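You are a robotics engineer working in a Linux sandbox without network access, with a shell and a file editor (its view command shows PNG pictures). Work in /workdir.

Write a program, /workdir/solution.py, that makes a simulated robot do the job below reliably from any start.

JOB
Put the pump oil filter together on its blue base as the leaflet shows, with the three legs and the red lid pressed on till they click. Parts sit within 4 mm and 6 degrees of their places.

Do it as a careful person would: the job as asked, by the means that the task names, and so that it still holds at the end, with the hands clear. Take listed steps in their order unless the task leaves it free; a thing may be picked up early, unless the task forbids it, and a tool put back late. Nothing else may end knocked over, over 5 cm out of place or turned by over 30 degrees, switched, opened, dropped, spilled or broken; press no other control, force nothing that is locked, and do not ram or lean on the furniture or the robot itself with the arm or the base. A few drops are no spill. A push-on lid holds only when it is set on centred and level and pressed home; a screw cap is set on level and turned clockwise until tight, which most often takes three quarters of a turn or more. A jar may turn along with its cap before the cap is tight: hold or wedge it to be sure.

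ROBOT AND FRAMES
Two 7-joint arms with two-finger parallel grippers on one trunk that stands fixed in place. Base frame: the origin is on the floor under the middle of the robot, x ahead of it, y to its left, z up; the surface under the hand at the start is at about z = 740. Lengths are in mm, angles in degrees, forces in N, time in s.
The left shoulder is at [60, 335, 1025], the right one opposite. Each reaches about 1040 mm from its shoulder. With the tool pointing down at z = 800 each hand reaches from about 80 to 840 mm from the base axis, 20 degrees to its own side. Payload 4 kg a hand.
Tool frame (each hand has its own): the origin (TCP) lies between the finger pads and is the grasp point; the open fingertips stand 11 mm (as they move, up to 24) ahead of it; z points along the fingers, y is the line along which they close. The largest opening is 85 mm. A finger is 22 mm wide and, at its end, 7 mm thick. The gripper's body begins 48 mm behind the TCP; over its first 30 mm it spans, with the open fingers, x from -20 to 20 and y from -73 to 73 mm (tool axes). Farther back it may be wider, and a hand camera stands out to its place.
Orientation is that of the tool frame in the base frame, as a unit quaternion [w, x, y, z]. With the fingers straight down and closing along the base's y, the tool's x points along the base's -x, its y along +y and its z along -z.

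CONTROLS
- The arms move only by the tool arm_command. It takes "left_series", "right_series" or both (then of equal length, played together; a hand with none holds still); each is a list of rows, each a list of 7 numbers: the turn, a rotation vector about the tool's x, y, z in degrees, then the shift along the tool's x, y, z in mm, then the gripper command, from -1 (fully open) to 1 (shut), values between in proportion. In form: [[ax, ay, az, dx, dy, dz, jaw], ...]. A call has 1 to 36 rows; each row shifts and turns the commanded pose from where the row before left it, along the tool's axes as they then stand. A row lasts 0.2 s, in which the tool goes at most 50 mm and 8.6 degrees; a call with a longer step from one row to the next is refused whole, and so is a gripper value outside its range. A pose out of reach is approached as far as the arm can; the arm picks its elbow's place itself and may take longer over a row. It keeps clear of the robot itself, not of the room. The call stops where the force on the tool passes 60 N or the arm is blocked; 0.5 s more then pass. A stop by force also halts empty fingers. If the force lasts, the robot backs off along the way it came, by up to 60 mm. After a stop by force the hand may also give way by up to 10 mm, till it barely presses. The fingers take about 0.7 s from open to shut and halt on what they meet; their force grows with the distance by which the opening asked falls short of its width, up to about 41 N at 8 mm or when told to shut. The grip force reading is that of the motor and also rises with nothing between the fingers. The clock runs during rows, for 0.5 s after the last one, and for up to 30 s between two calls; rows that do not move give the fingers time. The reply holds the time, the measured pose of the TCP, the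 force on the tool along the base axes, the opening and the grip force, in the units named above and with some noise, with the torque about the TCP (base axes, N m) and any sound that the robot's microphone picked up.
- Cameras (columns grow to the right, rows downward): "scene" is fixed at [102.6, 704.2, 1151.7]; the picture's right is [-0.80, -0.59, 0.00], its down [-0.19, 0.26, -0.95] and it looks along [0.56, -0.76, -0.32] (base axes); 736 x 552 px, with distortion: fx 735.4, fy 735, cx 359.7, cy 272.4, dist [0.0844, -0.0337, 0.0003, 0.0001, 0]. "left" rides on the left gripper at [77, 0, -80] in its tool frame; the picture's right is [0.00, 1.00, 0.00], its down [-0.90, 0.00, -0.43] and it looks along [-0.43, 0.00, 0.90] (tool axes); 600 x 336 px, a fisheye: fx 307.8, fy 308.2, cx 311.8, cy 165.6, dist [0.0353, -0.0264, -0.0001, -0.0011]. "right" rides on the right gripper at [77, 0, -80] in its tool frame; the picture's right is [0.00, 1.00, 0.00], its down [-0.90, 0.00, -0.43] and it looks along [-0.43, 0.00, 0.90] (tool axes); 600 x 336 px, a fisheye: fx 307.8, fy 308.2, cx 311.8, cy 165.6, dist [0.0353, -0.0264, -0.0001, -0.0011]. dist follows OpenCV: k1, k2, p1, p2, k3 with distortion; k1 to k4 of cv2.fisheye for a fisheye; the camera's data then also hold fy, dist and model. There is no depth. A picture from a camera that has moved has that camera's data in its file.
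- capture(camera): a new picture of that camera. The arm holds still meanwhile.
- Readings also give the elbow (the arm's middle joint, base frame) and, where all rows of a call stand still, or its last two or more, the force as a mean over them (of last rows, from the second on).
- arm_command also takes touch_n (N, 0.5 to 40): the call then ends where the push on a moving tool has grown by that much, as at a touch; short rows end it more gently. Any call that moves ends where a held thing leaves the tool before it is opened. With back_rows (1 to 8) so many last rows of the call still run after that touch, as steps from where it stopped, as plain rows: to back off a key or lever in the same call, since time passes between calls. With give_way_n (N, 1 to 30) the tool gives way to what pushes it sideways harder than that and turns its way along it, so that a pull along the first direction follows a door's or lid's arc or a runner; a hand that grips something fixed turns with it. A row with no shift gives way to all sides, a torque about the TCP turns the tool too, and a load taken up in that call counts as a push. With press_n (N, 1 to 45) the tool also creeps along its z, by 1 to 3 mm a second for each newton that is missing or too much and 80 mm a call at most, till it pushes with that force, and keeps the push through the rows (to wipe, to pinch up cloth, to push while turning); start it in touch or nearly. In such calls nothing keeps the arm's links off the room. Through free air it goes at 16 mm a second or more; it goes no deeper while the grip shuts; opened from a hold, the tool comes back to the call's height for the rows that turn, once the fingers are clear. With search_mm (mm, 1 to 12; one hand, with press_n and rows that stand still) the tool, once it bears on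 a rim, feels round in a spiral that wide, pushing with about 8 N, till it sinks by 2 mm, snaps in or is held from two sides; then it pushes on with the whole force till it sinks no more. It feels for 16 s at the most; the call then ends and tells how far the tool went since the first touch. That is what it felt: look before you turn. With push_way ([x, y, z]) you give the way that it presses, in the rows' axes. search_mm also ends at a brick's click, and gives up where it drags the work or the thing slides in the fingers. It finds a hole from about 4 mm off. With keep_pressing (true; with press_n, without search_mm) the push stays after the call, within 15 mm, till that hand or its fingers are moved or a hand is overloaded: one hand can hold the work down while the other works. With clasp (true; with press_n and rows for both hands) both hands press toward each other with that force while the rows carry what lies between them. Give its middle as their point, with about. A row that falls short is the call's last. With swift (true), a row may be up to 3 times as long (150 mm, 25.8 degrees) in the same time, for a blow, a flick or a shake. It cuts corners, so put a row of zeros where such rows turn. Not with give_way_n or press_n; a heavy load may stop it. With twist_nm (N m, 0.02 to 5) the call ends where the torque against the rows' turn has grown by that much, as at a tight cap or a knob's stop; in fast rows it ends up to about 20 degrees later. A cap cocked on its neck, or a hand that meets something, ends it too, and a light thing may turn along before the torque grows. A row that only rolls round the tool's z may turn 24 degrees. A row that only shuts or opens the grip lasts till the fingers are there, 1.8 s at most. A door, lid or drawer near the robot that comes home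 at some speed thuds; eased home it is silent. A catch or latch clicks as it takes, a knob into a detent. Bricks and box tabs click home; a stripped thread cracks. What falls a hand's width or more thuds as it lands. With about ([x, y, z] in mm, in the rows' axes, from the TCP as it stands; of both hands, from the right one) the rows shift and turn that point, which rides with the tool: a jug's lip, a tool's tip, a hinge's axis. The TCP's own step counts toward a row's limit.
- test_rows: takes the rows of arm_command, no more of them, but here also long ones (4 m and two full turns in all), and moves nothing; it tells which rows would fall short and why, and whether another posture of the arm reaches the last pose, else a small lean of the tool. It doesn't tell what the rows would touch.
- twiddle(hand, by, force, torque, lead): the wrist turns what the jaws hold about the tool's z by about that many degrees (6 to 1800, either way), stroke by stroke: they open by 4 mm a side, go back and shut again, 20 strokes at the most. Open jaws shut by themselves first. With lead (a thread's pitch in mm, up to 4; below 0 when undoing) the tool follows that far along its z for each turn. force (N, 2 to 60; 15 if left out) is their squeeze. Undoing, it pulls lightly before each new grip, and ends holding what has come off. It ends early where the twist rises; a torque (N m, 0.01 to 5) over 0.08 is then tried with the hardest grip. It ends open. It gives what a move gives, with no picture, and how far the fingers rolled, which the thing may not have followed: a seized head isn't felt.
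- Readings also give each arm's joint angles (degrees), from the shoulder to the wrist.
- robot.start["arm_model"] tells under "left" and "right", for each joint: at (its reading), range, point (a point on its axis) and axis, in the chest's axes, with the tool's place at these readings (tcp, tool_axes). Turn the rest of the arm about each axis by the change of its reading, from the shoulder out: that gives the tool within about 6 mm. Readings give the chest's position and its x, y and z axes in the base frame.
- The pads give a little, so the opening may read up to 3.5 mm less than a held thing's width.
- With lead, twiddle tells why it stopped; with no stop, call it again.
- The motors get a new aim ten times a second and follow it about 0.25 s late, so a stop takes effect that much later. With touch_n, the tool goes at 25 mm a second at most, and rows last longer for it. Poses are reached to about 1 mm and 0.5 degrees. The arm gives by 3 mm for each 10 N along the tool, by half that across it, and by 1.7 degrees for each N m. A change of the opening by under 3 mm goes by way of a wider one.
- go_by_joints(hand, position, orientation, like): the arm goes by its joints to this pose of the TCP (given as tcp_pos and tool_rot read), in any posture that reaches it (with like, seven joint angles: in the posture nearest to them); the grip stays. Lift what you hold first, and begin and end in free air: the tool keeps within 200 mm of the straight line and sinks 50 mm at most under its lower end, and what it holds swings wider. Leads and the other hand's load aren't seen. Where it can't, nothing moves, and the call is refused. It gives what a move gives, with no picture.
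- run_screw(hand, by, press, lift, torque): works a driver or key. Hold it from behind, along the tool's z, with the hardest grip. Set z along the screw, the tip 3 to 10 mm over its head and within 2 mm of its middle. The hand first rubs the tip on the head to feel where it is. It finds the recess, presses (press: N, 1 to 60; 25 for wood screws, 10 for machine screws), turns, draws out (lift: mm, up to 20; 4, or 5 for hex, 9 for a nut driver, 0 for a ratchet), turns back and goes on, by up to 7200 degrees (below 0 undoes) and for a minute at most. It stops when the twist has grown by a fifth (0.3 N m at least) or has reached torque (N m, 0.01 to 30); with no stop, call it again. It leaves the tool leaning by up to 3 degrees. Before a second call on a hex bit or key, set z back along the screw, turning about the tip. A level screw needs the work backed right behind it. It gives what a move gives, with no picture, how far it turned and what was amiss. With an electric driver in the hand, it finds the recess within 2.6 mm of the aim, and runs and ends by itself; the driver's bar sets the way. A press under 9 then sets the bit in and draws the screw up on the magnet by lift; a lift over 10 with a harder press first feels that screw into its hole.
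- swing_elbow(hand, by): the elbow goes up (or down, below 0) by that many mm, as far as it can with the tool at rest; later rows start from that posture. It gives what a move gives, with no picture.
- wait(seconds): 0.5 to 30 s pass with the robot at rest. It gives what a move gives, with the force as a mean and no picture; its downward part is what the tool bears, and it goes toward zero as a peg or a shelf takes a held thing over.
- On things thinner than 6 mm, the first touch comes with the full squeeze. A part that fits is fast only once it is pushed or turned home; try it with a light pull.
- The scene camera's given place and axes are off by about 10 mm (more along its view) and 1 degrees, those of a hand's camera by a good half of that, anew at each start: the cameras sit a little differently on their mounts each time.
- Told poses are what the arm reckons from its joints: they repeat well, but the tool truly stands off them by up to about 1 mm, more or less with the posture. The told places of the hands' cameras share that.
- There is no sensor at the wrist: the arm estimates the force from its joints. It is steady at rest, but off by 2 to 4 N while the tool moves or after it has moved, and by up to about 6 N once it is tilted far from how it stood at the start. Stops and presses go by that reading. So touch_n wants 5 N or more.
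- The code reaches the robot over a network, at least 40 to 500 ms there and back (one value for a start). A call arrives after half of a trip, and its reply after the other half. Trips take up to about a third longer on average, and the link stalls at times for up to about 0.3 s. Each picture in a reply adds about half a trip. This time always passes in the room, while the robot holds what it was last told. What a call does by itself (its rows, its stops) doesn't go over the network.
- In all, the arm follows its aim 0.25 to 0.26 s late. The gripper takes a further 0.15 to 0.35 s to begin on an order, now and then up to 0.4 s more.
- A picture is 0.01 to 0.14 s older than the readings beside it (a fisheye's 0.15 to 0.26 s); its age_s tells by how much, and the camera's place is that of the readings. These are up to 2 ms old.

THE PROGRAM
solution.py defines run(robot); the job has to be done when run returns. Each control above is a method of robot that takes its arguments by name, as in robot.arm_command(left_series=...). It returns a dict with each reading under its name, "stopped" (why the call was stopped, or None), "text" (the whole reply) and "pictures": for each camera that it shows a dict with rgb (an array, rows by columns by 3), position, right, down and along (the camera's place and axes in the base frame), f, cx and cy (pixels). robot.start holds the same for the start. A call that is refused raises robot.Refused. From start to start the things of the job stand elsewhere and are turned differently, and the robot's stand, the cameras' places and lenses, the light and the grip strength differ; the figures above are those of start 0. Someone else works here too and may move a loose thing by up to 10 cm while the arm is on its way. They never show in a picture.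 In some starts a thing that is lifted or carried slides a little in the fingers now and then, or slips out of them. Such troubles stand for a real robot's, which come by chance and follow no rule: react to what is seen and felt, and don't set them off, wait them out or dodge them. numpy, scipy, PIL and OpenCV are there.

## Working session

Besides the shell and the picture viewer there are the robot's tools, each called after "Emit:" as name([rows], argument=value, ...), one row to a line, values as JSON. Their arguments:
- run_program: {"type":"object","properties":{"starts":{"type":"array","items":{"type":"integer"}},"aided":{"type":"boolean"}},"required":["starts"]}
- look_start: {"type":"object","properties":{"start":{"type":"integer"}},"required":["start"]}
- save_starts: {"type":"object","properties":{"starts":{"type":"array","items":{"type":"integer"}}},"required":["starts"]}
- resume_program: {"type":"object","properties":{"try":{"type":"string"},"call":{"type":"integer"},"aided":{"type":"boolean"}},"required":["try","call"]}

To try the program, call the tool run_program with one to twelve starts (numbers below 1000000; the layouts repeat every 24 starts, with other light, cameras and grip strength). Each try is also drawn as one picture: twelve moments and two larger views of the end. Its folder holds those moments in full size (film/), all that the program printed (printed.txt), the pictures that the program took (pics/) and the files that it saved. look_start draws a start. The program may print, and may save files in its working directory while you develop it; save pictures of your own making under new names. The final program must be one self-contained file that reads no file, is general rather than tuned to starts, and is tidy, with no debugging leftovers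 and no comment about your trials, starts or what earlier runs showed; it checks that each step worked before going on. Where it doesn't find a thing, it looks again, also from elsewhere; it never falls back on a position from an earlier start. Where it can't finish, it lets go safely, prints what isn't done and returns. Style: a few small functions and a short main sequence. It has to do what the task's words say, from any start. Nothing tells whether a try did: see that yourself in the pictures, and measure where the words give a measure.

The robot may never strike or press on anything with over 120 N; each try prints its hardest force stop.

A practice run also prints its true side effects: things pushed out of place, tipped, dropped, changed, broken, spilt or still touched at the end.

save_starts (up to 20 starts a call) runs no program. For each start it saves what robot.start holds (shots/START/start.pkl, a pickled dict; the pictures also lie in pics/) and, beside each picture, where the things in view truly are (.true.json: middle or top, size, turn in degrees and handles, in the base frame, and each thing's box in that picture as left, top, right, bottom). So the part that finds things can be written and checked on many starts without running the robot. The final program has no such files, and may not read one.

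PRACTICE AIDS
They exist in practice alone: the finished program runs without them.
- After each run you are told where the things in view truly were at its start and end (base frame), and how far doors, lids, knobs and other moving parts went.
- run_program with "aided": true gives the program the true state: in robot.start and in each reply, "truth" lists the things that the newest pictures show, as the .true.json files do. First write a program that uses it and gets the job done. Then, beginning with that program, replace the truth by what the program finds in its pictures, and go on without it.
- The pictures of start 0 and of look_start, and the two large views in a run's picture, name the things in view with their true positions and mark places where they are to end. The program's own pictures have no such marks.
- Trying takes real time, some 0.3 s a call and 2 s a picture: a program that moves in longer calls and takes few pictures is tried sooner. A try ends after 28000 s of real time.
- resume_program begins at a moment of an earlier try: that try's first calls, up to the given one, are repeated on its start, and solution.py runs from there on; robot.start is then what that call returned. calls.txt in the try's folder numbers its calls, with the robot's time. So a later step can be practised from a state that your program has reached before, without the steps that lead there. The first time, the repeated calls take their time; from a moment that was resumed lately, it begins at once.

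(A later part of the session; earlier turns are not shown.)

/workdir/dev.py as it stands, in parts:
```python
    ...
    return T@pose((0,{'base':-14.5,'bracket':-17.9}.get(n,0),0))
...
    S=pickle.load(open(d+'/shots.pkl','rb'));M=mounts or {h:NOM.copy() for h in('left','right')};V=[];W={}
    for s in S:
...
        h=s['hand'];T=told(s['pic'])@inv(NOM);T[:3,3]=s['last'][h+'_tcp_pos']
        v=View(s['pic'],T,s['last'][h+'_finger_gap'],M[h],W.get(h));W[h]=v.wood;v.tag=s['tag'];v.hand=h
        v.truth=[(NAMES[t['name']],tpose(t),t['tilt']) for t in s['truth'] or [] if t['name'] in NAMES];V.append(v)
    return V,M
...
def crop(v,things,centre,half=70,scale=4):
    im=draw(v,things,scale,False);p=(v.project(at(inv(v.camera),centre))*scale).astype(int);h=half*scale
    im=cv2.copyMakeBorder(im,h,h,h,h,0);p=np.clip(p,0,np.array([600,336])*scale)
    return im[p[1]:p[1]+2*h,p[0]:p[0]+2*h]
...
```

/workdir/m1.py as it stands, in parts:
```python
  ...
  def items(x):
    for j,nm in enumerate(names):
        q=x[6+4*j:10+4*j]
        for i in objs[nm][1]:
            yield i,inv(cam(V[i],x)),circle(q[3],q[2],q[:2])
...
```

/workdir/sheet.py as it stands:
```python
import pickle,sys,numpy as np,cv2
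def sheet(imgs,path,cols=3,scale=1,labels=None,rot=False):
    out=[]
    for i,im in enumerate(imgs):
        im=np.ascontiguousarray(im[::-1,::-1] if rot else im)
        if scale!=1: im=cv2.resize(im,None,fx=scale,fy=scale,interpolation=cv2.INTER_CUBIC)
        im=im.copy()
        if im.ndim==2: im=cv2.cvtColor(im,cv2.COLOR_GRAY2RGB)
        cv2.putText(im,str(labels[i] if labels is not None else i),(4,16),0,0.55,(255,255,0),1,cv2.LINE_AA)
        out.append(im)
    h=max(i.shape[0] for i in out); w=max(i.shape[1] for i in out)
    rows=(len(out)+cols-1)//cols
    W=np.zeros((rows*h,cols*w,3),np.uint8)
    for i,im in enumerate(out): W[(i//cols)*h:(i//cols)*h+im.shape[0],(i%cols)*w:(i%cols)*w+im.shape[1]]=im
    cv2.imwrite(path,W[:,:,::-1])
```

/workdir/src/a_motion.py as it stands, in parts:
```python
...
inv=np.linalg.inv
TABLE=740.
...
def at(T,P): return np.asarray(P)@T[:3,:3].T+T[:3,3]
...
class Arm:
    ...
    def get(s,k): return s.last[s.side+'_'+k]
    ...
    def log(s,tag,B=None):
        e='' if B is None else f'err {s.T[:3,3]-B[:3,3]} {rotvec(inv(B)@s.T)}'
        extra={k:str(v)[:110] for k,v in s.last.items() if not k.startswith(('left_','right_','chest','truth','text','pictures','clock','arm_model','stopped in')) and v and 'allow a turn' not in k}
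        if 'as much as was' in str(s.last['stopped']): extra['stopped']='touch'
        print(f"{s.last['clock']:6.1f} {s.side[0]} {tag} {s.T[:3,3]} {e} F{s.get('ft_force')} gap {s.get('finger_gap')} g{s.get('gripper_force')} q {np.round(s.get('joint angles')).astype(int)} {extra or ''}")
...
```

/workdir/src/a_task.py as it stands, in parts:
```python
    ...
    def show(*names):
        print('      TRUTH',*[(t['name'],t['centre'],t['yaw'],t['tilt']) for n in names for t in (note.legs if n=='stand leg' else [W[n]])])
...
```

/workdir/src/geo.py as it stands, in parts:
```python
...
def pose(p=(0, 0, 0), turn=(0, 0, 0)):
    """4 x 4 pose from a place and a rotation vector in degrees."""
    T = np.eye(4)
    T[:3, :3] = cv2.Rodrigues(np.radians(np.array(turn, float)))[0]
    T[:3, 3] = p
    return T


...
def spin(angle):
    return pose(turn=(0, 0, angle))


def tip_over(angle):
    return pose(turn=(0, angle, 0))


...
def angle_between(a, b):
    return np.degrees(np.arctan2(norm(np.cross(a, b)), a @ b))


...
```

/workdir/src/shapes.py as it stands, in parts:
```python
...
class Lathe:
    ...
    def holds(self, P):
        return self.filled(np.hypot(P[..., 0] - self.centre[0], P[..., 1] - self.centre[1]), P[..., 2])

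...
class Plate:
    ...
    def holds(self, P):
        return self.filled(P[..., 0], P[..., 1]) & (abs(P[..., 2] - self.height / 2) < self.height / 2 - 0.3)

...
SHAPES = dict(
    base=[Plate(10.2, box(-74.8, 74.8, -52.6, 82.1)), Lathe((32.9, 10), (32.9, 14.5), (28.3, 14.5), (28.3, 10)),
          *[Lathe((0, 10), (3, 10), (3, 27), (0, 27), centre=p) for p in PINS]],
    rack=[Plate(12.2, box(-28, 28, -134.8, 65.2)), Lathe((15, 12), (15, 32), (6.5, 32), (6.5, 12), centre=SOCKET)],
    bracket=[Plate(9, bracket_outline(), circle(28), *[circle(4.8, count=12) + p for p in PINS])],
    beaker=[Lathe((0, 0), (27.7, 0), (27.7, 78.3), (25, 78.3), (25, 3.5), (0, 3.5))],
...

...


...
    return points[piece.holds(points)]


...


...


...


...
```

View /workdir/tmp/a.png

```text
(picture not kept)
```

```bash
cd /workdir; python - <<'E'
s=open('src/shapes.py').read()
i=s.index('def core(piece)')
s=s[:i]+'''# Colour against the table's wood (brightness, red - green, yellow - blue), then its spread.
TINTS = dict(base=(-.43, -.32, -.62, .3, .13, .2), rack=(.12, -.12, -.26, .25, .05, .08),
             bracket=(-.71, -.11, -.27, .25, .06, .1), beaker=(-.2, -.07, -.15, .3, .04, .07),
             leg=(-.14, -.09, -.21, .3, .05, .09), cup=(-.3, .06, .3, .25, .06, .14),
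             strainer=(-.4, .11, .57, .4, .08, .18), cartridge=(-.03, -.05, -.08, .25, .03, .06),
             spreader=(-.45, -.5, -.14, .3, .2, .14), lid=(-.45, .65, .17, .35, .22, .16),
             funnel=(-.81, .45, .66, .35, .13, .2))
# The tilts at which a part can come to rest.
TILTS = dict(beaker=(0, 90, 180), leg=(0, 90), cup=(0, 93, 180), cartridge=(0, 90), funnel=(0, 63, 180))
ROUND = set(SHAPES) - {'base', 'rack', 'bracket'}


def filling(piece, spacing):
    low, high = piece.points.min(0), piece.points.max(0)
    points = np.mgrid[tuple(slice(a + 0.5, b, spacing) for a, b in zip(low, high))].reshape(3, -1).T
    return points[piece.holds(points)]


BODIES = {name: np.vstack([np.r_[p.points, filling(p, 2)] for p in pieces]) for name, pieces in SHAPES.items()}
CORES = {name: np.random.default_rng(0).choice(filling(pieces[0], 1.3), 60) for name, pieces in SHAPES.items()}


def middle(name, T):
    return at(T, CORES[name].mean(0))


def tilt_of(T):
    return angle_between(T[:3, 2], np.array([0, 0, 1]))


def resting(name, tilt):
    """The pose of a part that rests on the table at that tilt, with its middle over the origin."""
    T = tip_over(tilt)
    return pose((*-middle(name, T)[:2], TABLE - at(T, BODIES[name])[:, 2].min())) @ T
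'''
open('src/shapes.py','w').write(s)
E
cat > src/see.py <<'E'


# ---------------------------------------------------------------- seeing

def fingertip(gap):
    """How far the fingertips stand ahead of the TCP."""
    return np.interp(gap, (0, 28, 44, 60, 85), (24.3, 23.8, 22, 19, 11))


class View:
    """One picture of a hand's camera, in a log colour space whose origin is the table's wood."""

    def __init__(self, picture, tool, gap, mount, wood=None):
        self.picture, self.tool, self.gap, self.mount = picture, tool, gap, mount
        light = np.log(cv2.GaussianBlur(picture['rgb'].astype(np.float32), (0, 0), 0.7) + 20)
        colour = light @ np.float32([[1 / 3, 1, 0.5], [1 / 3, -1, 0.5], [1 / 3, 0, -1]])
        height, width = colour.shape[:2]
        self.wood = np.median(colour[:height * 2 // 3, width // 4:-width // 4], (0, 1)) if wood is None else wood
        self.colour = colour - self.wood
        gx, gy = (cv2.Sobel(colour, -1, *d, scale=1 / 8) for d in ((1, 0), (0, 1)))
        self.tensor = np.dstack([(a * b).sum(2) for a, b in ((gx, gx), (gx, gy), (gy, gy))])
        self.blurred = 0, self.tensor
        self.open = self.unhidden()

    @property
    def camera(self):
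        return self.tool @ self.mount

    def project(self, P):
        """Pixels of points that are given in the camera's frame."""
        p = self.picture
        r = np.hypot(P[..., 0], P[..., 1]) + 1e-9
        t = np.minimum(np.arctan2(r, P[..., 2]), 1.4)
        bent = t * np.polyval([*p['dist'][::-1], 1], t * t) / r
        return P[..., :2] * bent[..., None] * (p['f'], p['fy']) + (p['cx'], p['cy'])

    def pixels(self, P):
        return self.project(at(inv(self.camera), P))

    def unhidden(self):
        """Mask of the pixels that the hand's own fingers leave free."""
        mask = np.zeros(self.colour.shape[:2], np.uint8)
        mask[3:-3, 3:-3] = 1
        links = [[(x, out, back) for x in (-wide, wide) for out in outs for back in backs] for wide, outs, backs in (
            (11, (0, 7.5), (0, 38)), (8, (6, 14), (6, 44)), (14, (4, 30), (44, 56)), (19, (-1, 38), (54, 70)))]
        for side in (-1, 1):
            for link in links:
                P = np.array(link) * (1, side, -1) + (0, side * self.gap / 2, fingertip(self.gap))
                pixels = self.project(at(inv(self.mount), (P[:, None] + P) / 2))
                cv2.fillConvexPoly(mask, cv2.convexHull(np.round(pixels.reshape(-1, 2)).astype(np.int32)), 0)
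        return cv2.erode(mask, np.ones((3, 3))).astype(np.float32)

    def sample(self, image, pixels, how=cv2.INTER_LINEAR):
        flat = pixels.reshape(-1, pixels.shape[-2], 2).astype(np.float32)
        return cv2.remap(image, flat, None, how).reshape(*pixels.shape[:-1], *image.shape[2:])

    def shows(self, P):
        return self.sample(self.open, self.pixels(P))

    def likeness(self, name, P):
        """From 0 to 1: how well the colours at these points suit the part; with no name, anything but wood."""
        colour = self.sample(self.colour, self.pixels(P))
        foreign = 1 - np.exp(-((colour[..., 1:] / (0.05, 0.11)) ** 2).sum(-1) ** 2)
        if name is None:
            return foreign
        return foreign * np.exp(-(((colour - TINTS[name][:3]) / TINTS[name][3:]) ** 2).sum(-1) / 6)

    def outline(self, name, T, others=(), every=1):
        """Points and directions, in the part's frame, of those edges that this view would show."""
        eye = at(inv(T), self.camera[:3, 3])
        points, ways = (np.vstack(a)[::every] for a in zip(*[piece.edges(eye) for piece in SHAPES[name]]))
        sight = (eye - points) / norm(eye - points, axis=1)[:, None]
        rays = points[:, None] + np.r_[0.6, 1:30:1.5, 30:200:3][:, None] * sight[:, None]
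        shown = np.ones(len(points), bool)
        for other, O in [(name, T), *others]:
            local = at(inv(O) @ T, rays[shown])
            shown[shown] = ~np.any([piece.holds(local) for piece in SHAPES[other] if not piece.clear], axis=(0, 2))
        shown[0] = True
        return points[shown], ways[shown]

    def trace(self, T, points, ways):
        """Pixels of edge points and the edges' normals there, for one pose or a stack of them."""
        C = inv(self.camera) @ T
        R = np.swapaxes(C[..., :3, :3], -1, -2)
        P = points @ R + C[..., None, :3, 3]
        pixels = self.project(P)
        along = self.project(P + 0.1 * ways @ R) - pixels
        return pixels, along[..., ::-1] * (-1, 1) / (norm(along, axis=-1, keepdims=True) + 1e-9)

    def contrast(self, pixels, normals, blur):
        """From 0 to 1: how clearly the picture has an edge of that direction at those pixels."""
        if blur != self.blurred[0]:
            self.blurred = blur, cv2.GaussianBlur(self.tensor, (0, 0), blur) if blur else self.tensor
        a, b, c = np.moveaxis(self.sample(self.blurred[1], pixels), -1, 0)
        x, y = normals[..., 0], normals[..., 1]
        across = a * x * x + 2 * b * x * y + c * y * y
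        return np.maximum(2 * across - a - c, 0) / (a + c + 0.02 ** 2)

    def nearest_edges(self, pixels, normals, reach):
        """Signed distances to the picture's edges along the normals, and weights for them."""
        s = np.arange(-2 * reach - 1, 2 * reach + 1.01, 0.5)
        profile = self.sample(self.colour, pixels[:, None] + s[:, None] * normals[:, None], cv2.INTER_CUBIC)
        slope = norm(profile[:, 2:] - profile[:, :-2], axis=2)
        before, here, after = slope[:, :-2], slope[:, 1:-1], slope[:, 2:]
        clear = here ** 2 / (here ** 2 + 0.04 ** 2) * (here >= before) * (here > after)
        best = np.arange(len(pixels)), (clear * here ** 0.3 * np.exp(-0.5 * (s[2:-2] / reach) ** 2)).argmax(1)
        shift = s[2:-2] + 0.25 * np.clip((before - after) / (before - 2 * here + after - 1e-9), -2, 2)
        return shift[best], clear[best] * self.sample(self.open, pixels[None])[0]


LEVEL = (20, 20, 0.01, 0.01, 0.01, 20)
FREE = (20, 20, 20, 10, 10, 10)


def refine(name, T, views, slack, others=(), frame=None, reaches=(3, 2, 2, 1.5, 1, 1), mount_slack=()):
    """Fit a part's pose to the edges in the views; slack is the doubt about it along and about the frame's axes.

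    With mount_slack, the camera's place on the hand is fitted along with it."""
    frame = pose(middle(name, T)) if frame is None else frame
    mount, start, local = views[0].mount, views[0].mount.copy(), inv(frame) @ T
    slack = np.r_[slack, mount_slack]
    x = np.zeros(len(slack))

    def apply(x):
        if mount_slack:
            mount[:] = start @ pose(x[6:9], x[9:])
        return frame @ pose(x[:3], x[3:6]) @ local

    for turn, reach in enumerate(reaches):
        if turn % 3 == 0:
            outlines = [v.outline(name, apply(x), others) for v in views]
        H, g = np.diag(slack ** -2.0), -x / slack ** 2
        for view, (points, ways) in zip(views, outlines):
            pixels, normals = view.trace(apply(x), points, ways)
            miss, weight = view.nearest_edges(pixels, normals, reach)
            weight /= (1 + (miss / reach) ** 2) ** 2
            J = np.array([((view.trace(apply(x + d), points, ways)[0] - pixels) * normals).sum(1) / 0.01
                          for d in np.eye(len(x)) * 0.01])
            H, g = H + J * weight @ J.T, g + J @ (weight * miss)
        x = x + np.linalg.solve(H, g)
    return apply(x)


def match(name, poses, views, others=(), coarse=0):
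    """For poses near each other: how far the views bear out the part's outline and colour, give or take coarse mm."""
    T = poses[len(poses) // 2]
    core = np.einsum('nij,kj->nki', poses[:, :3, :3], CORES[name]) + poses[:, None, :3, 3]
    edges, colours = [], []
    for view in views:
        pixels, normals = view.trace(poses, *view.outline(name, T, others, 3 if coarse else 1))
        blur = round(coarse * view.picture['f'] / norm(view.camera[:3, 3] - middle(name, T)))
        edges.append((view.contrast(pixels, normals, blur), view.sample(view.open, pixels)))
        colours.append((view.likeness(name, core), view.shows(core)))
    edge, colour = (sum((a * b).sum(1) for a, b in c) / (5 + sum(b.sum(1) for a, b in c)) for c in (edges, colours))
    return edge * np.clip(0.4 + 1.5 * colour, 0, 1)


def score(name, T, views, others=()):
    return match(name, T[None], views, others)[0]


WORK_AREA = np.array([(320, -560), (920, 560)])


def table_grid(spacing):
    return np.mgrid[tuple(slice(a, b, spacing) for a, b in WORK_AREA.T)].transpose(1, 2, 0).astype(float)


def spots(name, rest, views, count):
    """The places over the table at which the views agree best on the part's colour."""
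    grid = table_grid(3)
    P = np.dstack([grid, np.full(grid.shape[:2], middle(name, rest)[2])])
    seen = [v.shows(P) for v in views]
    like = sum(v.likeness(name, P) * s for v, s in zip(views, seen)) / (sum(seen) + 0.3)
    size = np.std(at(rest, CORES[name])[:, :2], axis=0).mean() / 3
    like = ndimage.gaussian_filter(like, (1.5 if name == 'cup' else 1) * size)
    like -= ndimage.gaussian_filter(like, 2 * size)
    peaks = np.where(like == ndimage.maximum_filter(like, 9), like, 0)
    return P.reshape(-1, 3)[np.argsort(-peaks.ravel())[:count]]


def sweep(name, T, views, others=(), span=15):
    """The best pose on a grid of shifts and, where they show, turns about the upright through the part."""
    centre = middle(name, T)
    shifts = np.array([pose(centre + (x, y, 0)) for x in range(-span, span + 1, 3) for y in range(-span, span + 1, 3)])
    turns = [0] if name in ROUND and tilt_of(T) % 180 < 1 else range(0, 360, 6)
    stacks = [shifts @ spin(a) @ pose(-centre) @ T for a in turns]
    scores = np.array([match(name, poses, views, others, coarse=2) for poses in stacks])
    return np.vstack(stacks)[scores.argmax()]


def settle(name, T, views, others=()):
    """Score and fitted pose of a part: as it would rest on the table, unless it clearly lies otherwise."""
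    level, free = (refine(name, T, views, slack, others) for slack in (LEVEL, FREE))
    a, b = (score(name, X, views, others) for X in (level, free))
    return (b, free) if b > a + 0.04 else (a, level)


def detect(name, views, others=()):
    """Score and pose of the best fit of a part anywhere on the table."""
    found = [(0, None)]
    for tilt in TILTS.get(name, (0,)):
        rest = resting(name, tilt)
        for spot in spots(name, rest, views, 5):
            near = [v for v in views if v.shows(spot[None])[0] > 0]
            if near and max(f[0] for f in found) < 0.6:
                found.append(settle(name, sweep(name, pose((*spot[:2], 0)) @ rest, near, others), near, others))
    return max(found, key=lambda f: f[0])
E
python - <<'E'
s=open('/workdir/dev.py').read()
s=s.replace("v=View(s['pic'],T,s['last'][h+'_finger_gap'],M[h]);","v=View(s['pic'],T,s['last'][h+'_finger_gap'],M[h],W.get(h));W[h]=v.wood;").replace(";V=[]\n",";V=[];W={}\n")
s=s.replace("def load(d,mounts=None):","def load(d,mounts=None,keep=lambda t:True):").replace("if s['pic']['rgb'].shape[0]!=336: continue","if s['pic']['rgb'].shape[0]!=336 or not(s['tag']=='over' or keep(s['tag'])): continue").replace("0,v.size*scale","0,np.array([600,336])*scale")
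open('/workdir/dev.py','w').write(s)
E
cat > t5.py <<'E'
from dev import *
MS=pickle.load(open('tmp/mounts.pkl','rb'))
for d in list(MS)[int(sys.argv[1])::2]:
    V,M=load(d,MS[d],lambda t:False);tr={n:T for v in V for n,T,t in v.truth}
    out=[];t0=time.time()
    for n in SHAPES:
        if n=='leg': continue
        res=[]
        rest=resting(n,0)
        for spot in spots(n,rest,V,4 if n in ROUND else 2):
            near=[v for v in V if v.shows(spot[None])[0]>0]
            if not near: continue
            s,T=settle(n,sweep(n,pose((*spot[:2],0))@rest,near),near)
            e=norm(T[:2,3]-tr[n][:2,3]) if n in tr else -1
            res.append(f'{s:.2f}'+(f'*{e:.1f}' if e<10 else '')+('F' if tilt_of(T)>.1 else ''))
        out.append(n[:4]+' '+' '.join(res))
    print(d[-7:],f'{time.time()-t0:.0f}s',' | '.join(out),flush=True)
E
export OMP_NUM_THREADS=1; (python t5.py 0 > tmp/o1 2>&1 &  python t5.py 1 > tmp/o2 2>&1; wait); cat tmp/o1 tmp/o2
```

```text
_start0 6s base 0.89*0.2 0.25 | rack 0.39*-1.0F 0.45*-1.0 | brac 0.37 0.28 | beak 0.84*0.4 0.24 0.30 0.32F | cup 0.17 0.65*0.6 0.19 0.06 | stra 0.87*0.5 0.30 0.19 0.07 | cart 0.84*0.6 0.29 0.39 0.37 | spre 0.87*0.4 0.32 0.29 0.23 | lid 0.81*0.8 0.25 0.21 0.26 | funn 0.84*0.5 0.28 0.12 0.24
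start11 6s base 0.87*0.3 0.26 | rack 0.46*-1.0F 0.40*-1.0F | brac 0.19 0.87*0.3 | beak 0.79*0.6 0.20 0.17 0.29F | cup 0.15 0.65*1.5 0.17 0.08 | stra 0.84*0.5 0.28 0.22 0.17 | cart 0.36 0.78*0.6 0.32 0.22 | spre 0.86*0.1 0.29 0.31 0.64 | lid 0.79*0.6 0.18 0.28 0.17 | funn 0.85*0.8 0.28 0.16 0.11
start13 7s base 0.88*0.2 0.24 | rack 0.85*-1.0 0.44*-1.0F | brac 0.86*0.1 0.27 | beak 0.78*0.9 0.34F 0.23 0.25 | cup 0.69*0.2 0.15 0.26 0.08 | stra 0.86*0.3 0.32 0.12 0.27 | cart 0.31 0.78*0.0 0.25 0.22 | spre 0.89*0.4 0.42 0.33 0.28 | lid 0.83*0.4 0.17 0.24 0.26 | funn 0.86*0.7 0.28 0.12 0.18
start19 6s base 0.87*0.5 0.26 | rack 0.32*-1.0 0.66*-1.0 | brac 0.89*0.1 0.25 | beak 0.81*1.5 0.26 0.28 0.13 | cup 0.65*2.3 0.26F 0.11 0.05 | stra 0.71*1.2 0.25F 0.16 0.13 | cart 0.40 0.78*0.5 0.11 0.20 | spre 0.88*0.2 0.41 0.29 0.27 | lid 0.82*0.2 0.24 0.22 0.25F | funn 0.83*0.6 0.25 0.31F 0.21
start21 5s base 0.89*0.4 0.36F | rack 0.44*-1.0F 0.49*-1.0F | brac 0.21 0.28 | beak 0.21 0.80*1.5 0.22 0.29 | cup 0.66*1.9 0.16 0.19 0.22 | stra 0.82*0.3 0.34 0.18 0.14 | cart 0.37 0.79*0.4 0.19 0.08 | spre 0.87*0.1 0.30 0.31 0.29 | lid 0.82*0.1 0.32 0.29 0.24 | funn 0.88*0.3 0.29 0.29 0.14
_start3 6s base 0.89*0.9 0.25 | rack 0.37*-1.0 0.83*-1.0 | brac 0.89*0.7 0.28 | beak 0.81*0.6 0.23 0.33 0.25 | cup 0.67*0.4 0.21 0.16 0.08 | stra 0.74*0.2 0.34 0.25 0.13 | cart 0.40 0.71*0.2 0.17 0.43 | spre 0.89*0.6 0.39F 0.61F 0.27 | lid 0.83*0.6 0.27 0.22 0.18 | funn 0.84*0.6 0.24 0.19 0.25
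_start5 5s base 0.89*0.3 0.23 | rack 0.45*-1.0F 0.43*-1.0F | brac 0.17 0.21 | beak 0.77*1.4 0.20 0.38F 0.32 | cup 0.21 0.71*0.5 0.14 0.10 | stra 0.86*0.8 0.31 0.20 0.20 | cart 0.40F 0.78*0.1 0.28 0.21 | spre 0.88*0.4 0.27 0.27 0.30 | lid 0.85*0.5 0.26 0.25 0.21F | funn 0.81*0.4 0.27 0.16 0.21
_start1 6s base 0.89*0.4 0.24 | rack 0.12*-1.0 0.41*-1.0F | brac 0.42F 0.29 | beak 0.80*0.5 0.18 0.31F 0.21 | cup 0.67*1.0 0.19 0.15 0.23 | stra 0.83*0.8 0.37 0.23 0.13 | cart 0.84*0.2 0.38 0.35 0.21 | spre 0.88*0.2 0.26 0.29 0.34 | lid 0.84*0.3 0.25 0.25 0.21 | funn 0.83*0.6 0.28 0.33F 0.22
start12 6s base 0.87*0.5 0.22 | rack 0.40*-1.0 0.39*-1.0 | brac 0.19 0.87*0.3 | beak 0.82*1.4 0.16 0.35F 0.20 | cup 0.18 0.66*1.0 0.11 0.21 | stra 0.81*0.4 0.32 0.20 0.12 | cart 0.35 0.80*0.5 0.20 0.11 | spre 0.87*0.6 0.29 0.27 0.30 | lid 0.79*0.1 0.22 0.27 0.23 | funn 0.84*1.1 0.29 0.14 0.32
start16 8s base 0.87*0.2 0.26 | rack 0.42*-1.0 0.83*-1.0 | brac 0.86*0.9 0.13 | beak 0.80*0.9 0.33 0.32 0.48F | cup 0.21 0.69*1.1 0.08 0.11 | stra 0.79*0.8 0.24 0.16 0.21 | cart 0.60*0.6 0.32 0.28 0.22 | spre 0.88*0.7 0.27 0.36 0.29 | lid 0.81*1.2 0.18 0.22 0.22 | funn 0.80*1.3 0.26 0.17 0.25
start20 6s base 0.88*0.1 0.25 | rack 0.46*-1.0F 0.67*-1.0 | brac 0.29 0.88*0.2 | beak 0.31F 0.69*1.3 0.15 0.31F | cup 0.23 0.60*0.6 0.16 0.05 | stra 0.87*0.2 0.32 0.21 0.15 | cart 0.76*0.5 0.40 0.21 0.14 | spre 0.90*0.5 0.43 0.37 0.28 | lid 0.82*0.5 0.21 0.24 0.24 | funn 0.84*1.3 0.26 0.31F 0.08
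start22 6s base 0.87*0.6 0.28 | rack 0.34*-1.0 0.11*-1.0 | brac 0.36 0.30 | beak 0.78*1.2 0.20 0.24 0.22 | cup 0.68*1.1 0.19 0.17 0.18 | stra 0.82*0.8 0.31 0.20 0.12 | cart 0.40F 0.73*0.4 0.20 0.10 | spre 0.87*0.2 0.30 0.30 0.33 | lid 0.82*0.2 0.24 0.20 0.25 | funn 0.81*0.4 0.28 0.30F 0.27
_start4 7s base 0.87*0.3 0.27 | rack 0.83*-1.0 0.40*-1.0F | brac 0.88*0.5 0.14 | beak 0.78*1.3 0.16 0.33 0.45F | cup 0.16 0.62*1.1 0.27F 0.21 | stra 0.83*0.8 0.26 0.24 0.20 | cart 0.34 0.76*0.5 0.34 0.29 | spre 0.86*0.5 0.31 0.33 0.62F | lid 0.83*0.4 0.18 0.17 0.28 | funn 0.73*1.1 0.29 0.21 0.30F
_start7 5s base 0.90*0.7 0.24 | rack 0.39*-1.0F 0.44*-1.0F | brac 0.24 0.20 | beak 0.20 0.80*0.9 0.22 0.23 | cup 0.17 0.68*1.7 0.13 0.06 | stra 0.81*0.2 0.36 0.18 0.17 | cart 0.75*0.4 0.39 0.24 0.38 | spre 0.89*0.1 0.27 0.33F 0.33F | lid 0.86*0.7 0.24 0.14 0.30F | funn 0.83*0.6 0.27 0.14 0.19
```

```bash
cd /workdir; python - <<'E'
s=open('src/see.py').read()
i=s.index('def spots(');j=s.index('def settle(')
s=s[:i]+'''def seen_from_above(name, views, P):
    """The views' mean likeness at the points of a grid."""
    seen = [v.shows(P) for v in views]
    return sum(v.likeness(name, P) * s for v, s in zip(views, seen)) / (sum(seen) + 0.3)


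def guesses(name, tilt, views, count=6):
    """Rough poses at that tilt, where the part's footprint covers most of its colour and little of it lies around."""
    rest, grid = resting(name, tilt), table_grid(3)
    like = seen_from_above(name, views, np.dstack([grid, np.full(grid.shape[:2], middle(name, rest)[2])]))
    turns = [spin(a) @ rest for a in range(0, 1 if name in ROUND and tilt % 180 == 0 else 360, 6)]
    fits = []
    for T in turns:
        footprint = np.zeros((101, 101))
        footprint[tuple(np.round(at(T, CORES[name])[:, :2] / 3 + 50).astype(int).T)] = 1
        tight, wide = (ndimage.gaussian_filter(footprint / footprint.sum(), blur) for blur in (1, 5))
        fits.append(cv2.filter2D(like, -1, tight - wide, borderType=cv2.BORDER_CONSTANT))
    peaks = np.where(fits == ndimage.maximum_filter(fits, 9, mode='wrap'), fits, 0)
    best = np.unravel_index(np.argsort(-peaks.ravel())[:count], peaks.shape)
    return [pose((*grid[i, j], 0)) @ turns[k] for k, i, j in zip(*best)]


def sweep(name, T, views, others=(), span=12):
    """The best pose on a grid of level shifts."""
    shifts = np.arange(-span, span + 1, 3)
    poses = np.array([pose((x, y, 0)) @ T for x in shifts for y in shifts])
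    return poses[match(name, poses, views, others, coarse=2).argmax()]


'''+s[j:]
i=s.index('def detect(')
s=s[:i]+'''def detect(name, views, others=()):
    """Score and pose of the best fit of a part anywhere on the table."""
    found = [(0, None)]
    for tilt in TILTS.get(name, (0,)):
        for T in guesses(name, tilt, views):
            near = [v for v in views if v.shows(at(T, CORES[name])).mean() > 0.3]
            if near:
                found.append(settle(name, sweep(name, T, near, others), near, others))
        if max(f[0] for f in found) > 0.7:
            break
    return max(found, key=lambda f: f[0])
'''
s=s.replace("poses[:, :3, :3], CORES[name])","poses[:, :3, :3], CORES[name][:60])")
open('src/see.py','w').write(s)
s=open('src/shapes.py').read()
s=s.replace("np.random.default_rng(0).choice(filling(pieces[0], 1.3), 60)","np.random.default_rng(0).choice(filling(pieces[0], 1.3), 5000)")
open('src/shapes.py','w').write(s)
E
cat > t5.py <<'E'
from dev import *
MS=pickle.load(open('tmp/mounts.pkl','rb'))
for d in list(MS)[int(sys.argv[1])::2]:
    V,M=load(d,MS[d],lambda t:False);tr={n:T for v in V for n,T,t in v.truth}
    legs=[T for n,T,t in V[1].truth if n=='leg'];tr['rack']=pose(np.mean([T[:3,3] for T in legs],0))
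    out=[];t0=time.time()
    for n in SHAPES:
        if n=='leg': continue
        res=[]
        for T in guesses(n,0,V,6):
            near=[v for v in V if v.shows(at(T,CORES[n])).mean()>0.3]
            if not near: continue
            s,T=settle(n,sweep(n,T,near),near)
            e=norm(T[:2,3]-tr[n][:2,3]) if n in tr else -1
            res.append((s,e,len(res)))
        good=[r for r in res if r[1]<3];bad=[r[0] for r in res if r[1]>=3]
        g=max(good,default=(0,0,9))
        out.append(f'{n[:4]} #{g[2]} {g[0]:.2f}/{max(bad,default=0):.2f}')
    print(d[-7:],f'{time.time()-t0:.0f}s',' | '.join(out),flush=True)
E
export OMP_NUM_THREADS=1; (python t5.py 0 > tmp/o1 2>&1 &  python t5.py 1 > tmp/o2 2>&1; wait); cat tmp/o1 tmp/o2
```

```text
_start0 6s base #1 0.89/0.47 | rack #1 0.83/0.67 | brac #0 0.79/0.59 | beak #0 0.84/0.47 | cup #0 0.65/0.12 | stra #0 0.87/0.30 | cart #0 0.83/0.39 | spre #0 0.88/0.35 | lid #0 0.81/0.25 | funn #0 0.83/0.29
start11 5s base #0 0.87/0.53 | rack #1 0.85/0.68 | brac #0 0.87/0.28 | beak #0 0.79/0.57 | cup #0 0.65/0.27 | stra #0 0.84/0.29 | cart #1 0.78/0.36 | spre #0 0.87/0.31 | lid #0 0.79/0.37 | funn #0 0.85/0.28
start13 6s base #0 0.88/0.48 | rack #1 0.85/0.70 | brac #0 0.86/0.28 | beak #0 0.80/0.38 | cup #0 0.70/0.26 | stra #0 0.86/0.33 | cart #1 0.78/0.29 | spre #0 0.89/0.38 | lid #0 0.83/0.25 | funn #0 0.86/0.29
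start19 5s base #1 0.87/0.54 | rack #1 0.82/0.66 | brac #0 0.89/0.19 | beak #0 0.82/0.30 | cup #0 0.66/0.23 | stra #0 0.71/0.24 | cart #0 0.71/0.41 | spre #0 0.88/0.30 | lid #0 0.82/0.24 | funn #0 0.83/0.37
start21 5s base #0 0.89/0.49 | rack #1 0.82/0.65 | brac #0 0.89/0.27 | beak #0 0.73/0.34 | cup #0 0.67/0.26 | stra #0 0.81/0.39 | cart #1 0.79/0.39 | spre #0 0.88/0.59 | lid #0 0.82/0.33 | funn #0 0.88/0.28
_start3 6s base #1 0.89/0.53 | rack #1 0.83/0.66 | brac #0 0.89/0.16 | beak #0 0.81/0.41 | cup #0 0.67/0.26 | stra #0 0.74/0.35 | cart #1 0.71/0.40 | spre #0 0.89/0.61 | lid #0 0.83/0.26 | funn #0 0.84/0.26
_start5 6s base #0 0.89/0.52 | rack #1 0.80/0.63 | brac #0 0.88/0.20 | beak #0 0.78/0.75 | cup #0 0.70/0.26 | stra #0 0.85/0.32 | cart #1 0.78/0.36 | spre #0 0.88/0.35 | lid #0 0.85/0.26 | funn #0 0.84/0.27
_start1 6s base #1 0.89/0.51 | rack #1 0.83/0.67 | brac #0 0.90/0.25 | beak #0 0.80/0.53 | cup #0 0.67/0.23 | stra #0 0.83/0.38 | cart #0 0.83/0.38 | spre #0 0.88/0.35 | lid #0 0.84/0.24 | funn #0 0.83/0.31
start12 6s base #1 0.88/0.51 | rack #1 0.85/0.68 | brac #0 0.87/0.67 | beak #0 0.81/0.54 | cup #0 0.65/0.35 | stra #0 0.81/0.35 | cart #1 0.80/0.37 | spre #0 0.87/0.35 | lid #0 0.79/0.23 | funn #0 0.84/0.30
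start16 5s base #0 0.87/0.53 | rack #1 0.83/0.67 | brac #0 0.86/0.22 | beak #0 0.79/0.49 | cup #0 0.69/0.34 | stra #0 0.78/0.29 | cart #0 0.60/0.34 | spre #0 0.88/0.37 | lid #0 0.82/0.22 | funn #0 0.80/0.27
start20 6s base #0 0.88/0.52 | rack #1 0.83/0.67 | brac #0 0.88/0.22 | beak #0 0.68/0.39 | cup #0 0.61/0.35 | stra #0 0.87/0.33 | cart #0 0.76/0.39 | spre #0 0.90/0.55 | lid #0 0.82/0.23 | funn #0 0.84/0.31
start22 5s base #0 0.87/0.55 | rack #1 0.84/0.68 | brac #0 0.89/0.26 | beak #3 0.79/0.49 | cup #0 0.68/0.27 | stra #0 0.81/0.36 | cart #0 0.74/0.39 | spre #0 0.87/0.34 | lid #0 0.82/0.23 | funn #0 0.82/0.30
_start4 6s base #0 0.87/0.53 | rack #1 0.83/0.67 | brac #0 0.88/0.21 | beak #0 0.78/0.43 | cup #0 0.62/0.25 | stra #0 0.83/0.28 | cart #1 0.76/0.44 | spre #0 0.86/0.62 | lid #0 0.83/0.28 | funn #0 0.72/0.28
_start7 6s base #0 0.90/0.53 | rack #1 0.77/0.60 | brac #0 0.88/0.28 | beak #1 0.80/0.55 | cup #0 0.68/0.22 | stra #0 0.83/0.39 | cart #0 0.76/0.44 | spre #0 0.88/0.29 | lid #0 0.86/0.24 | funn #0 0.83/0.27
```

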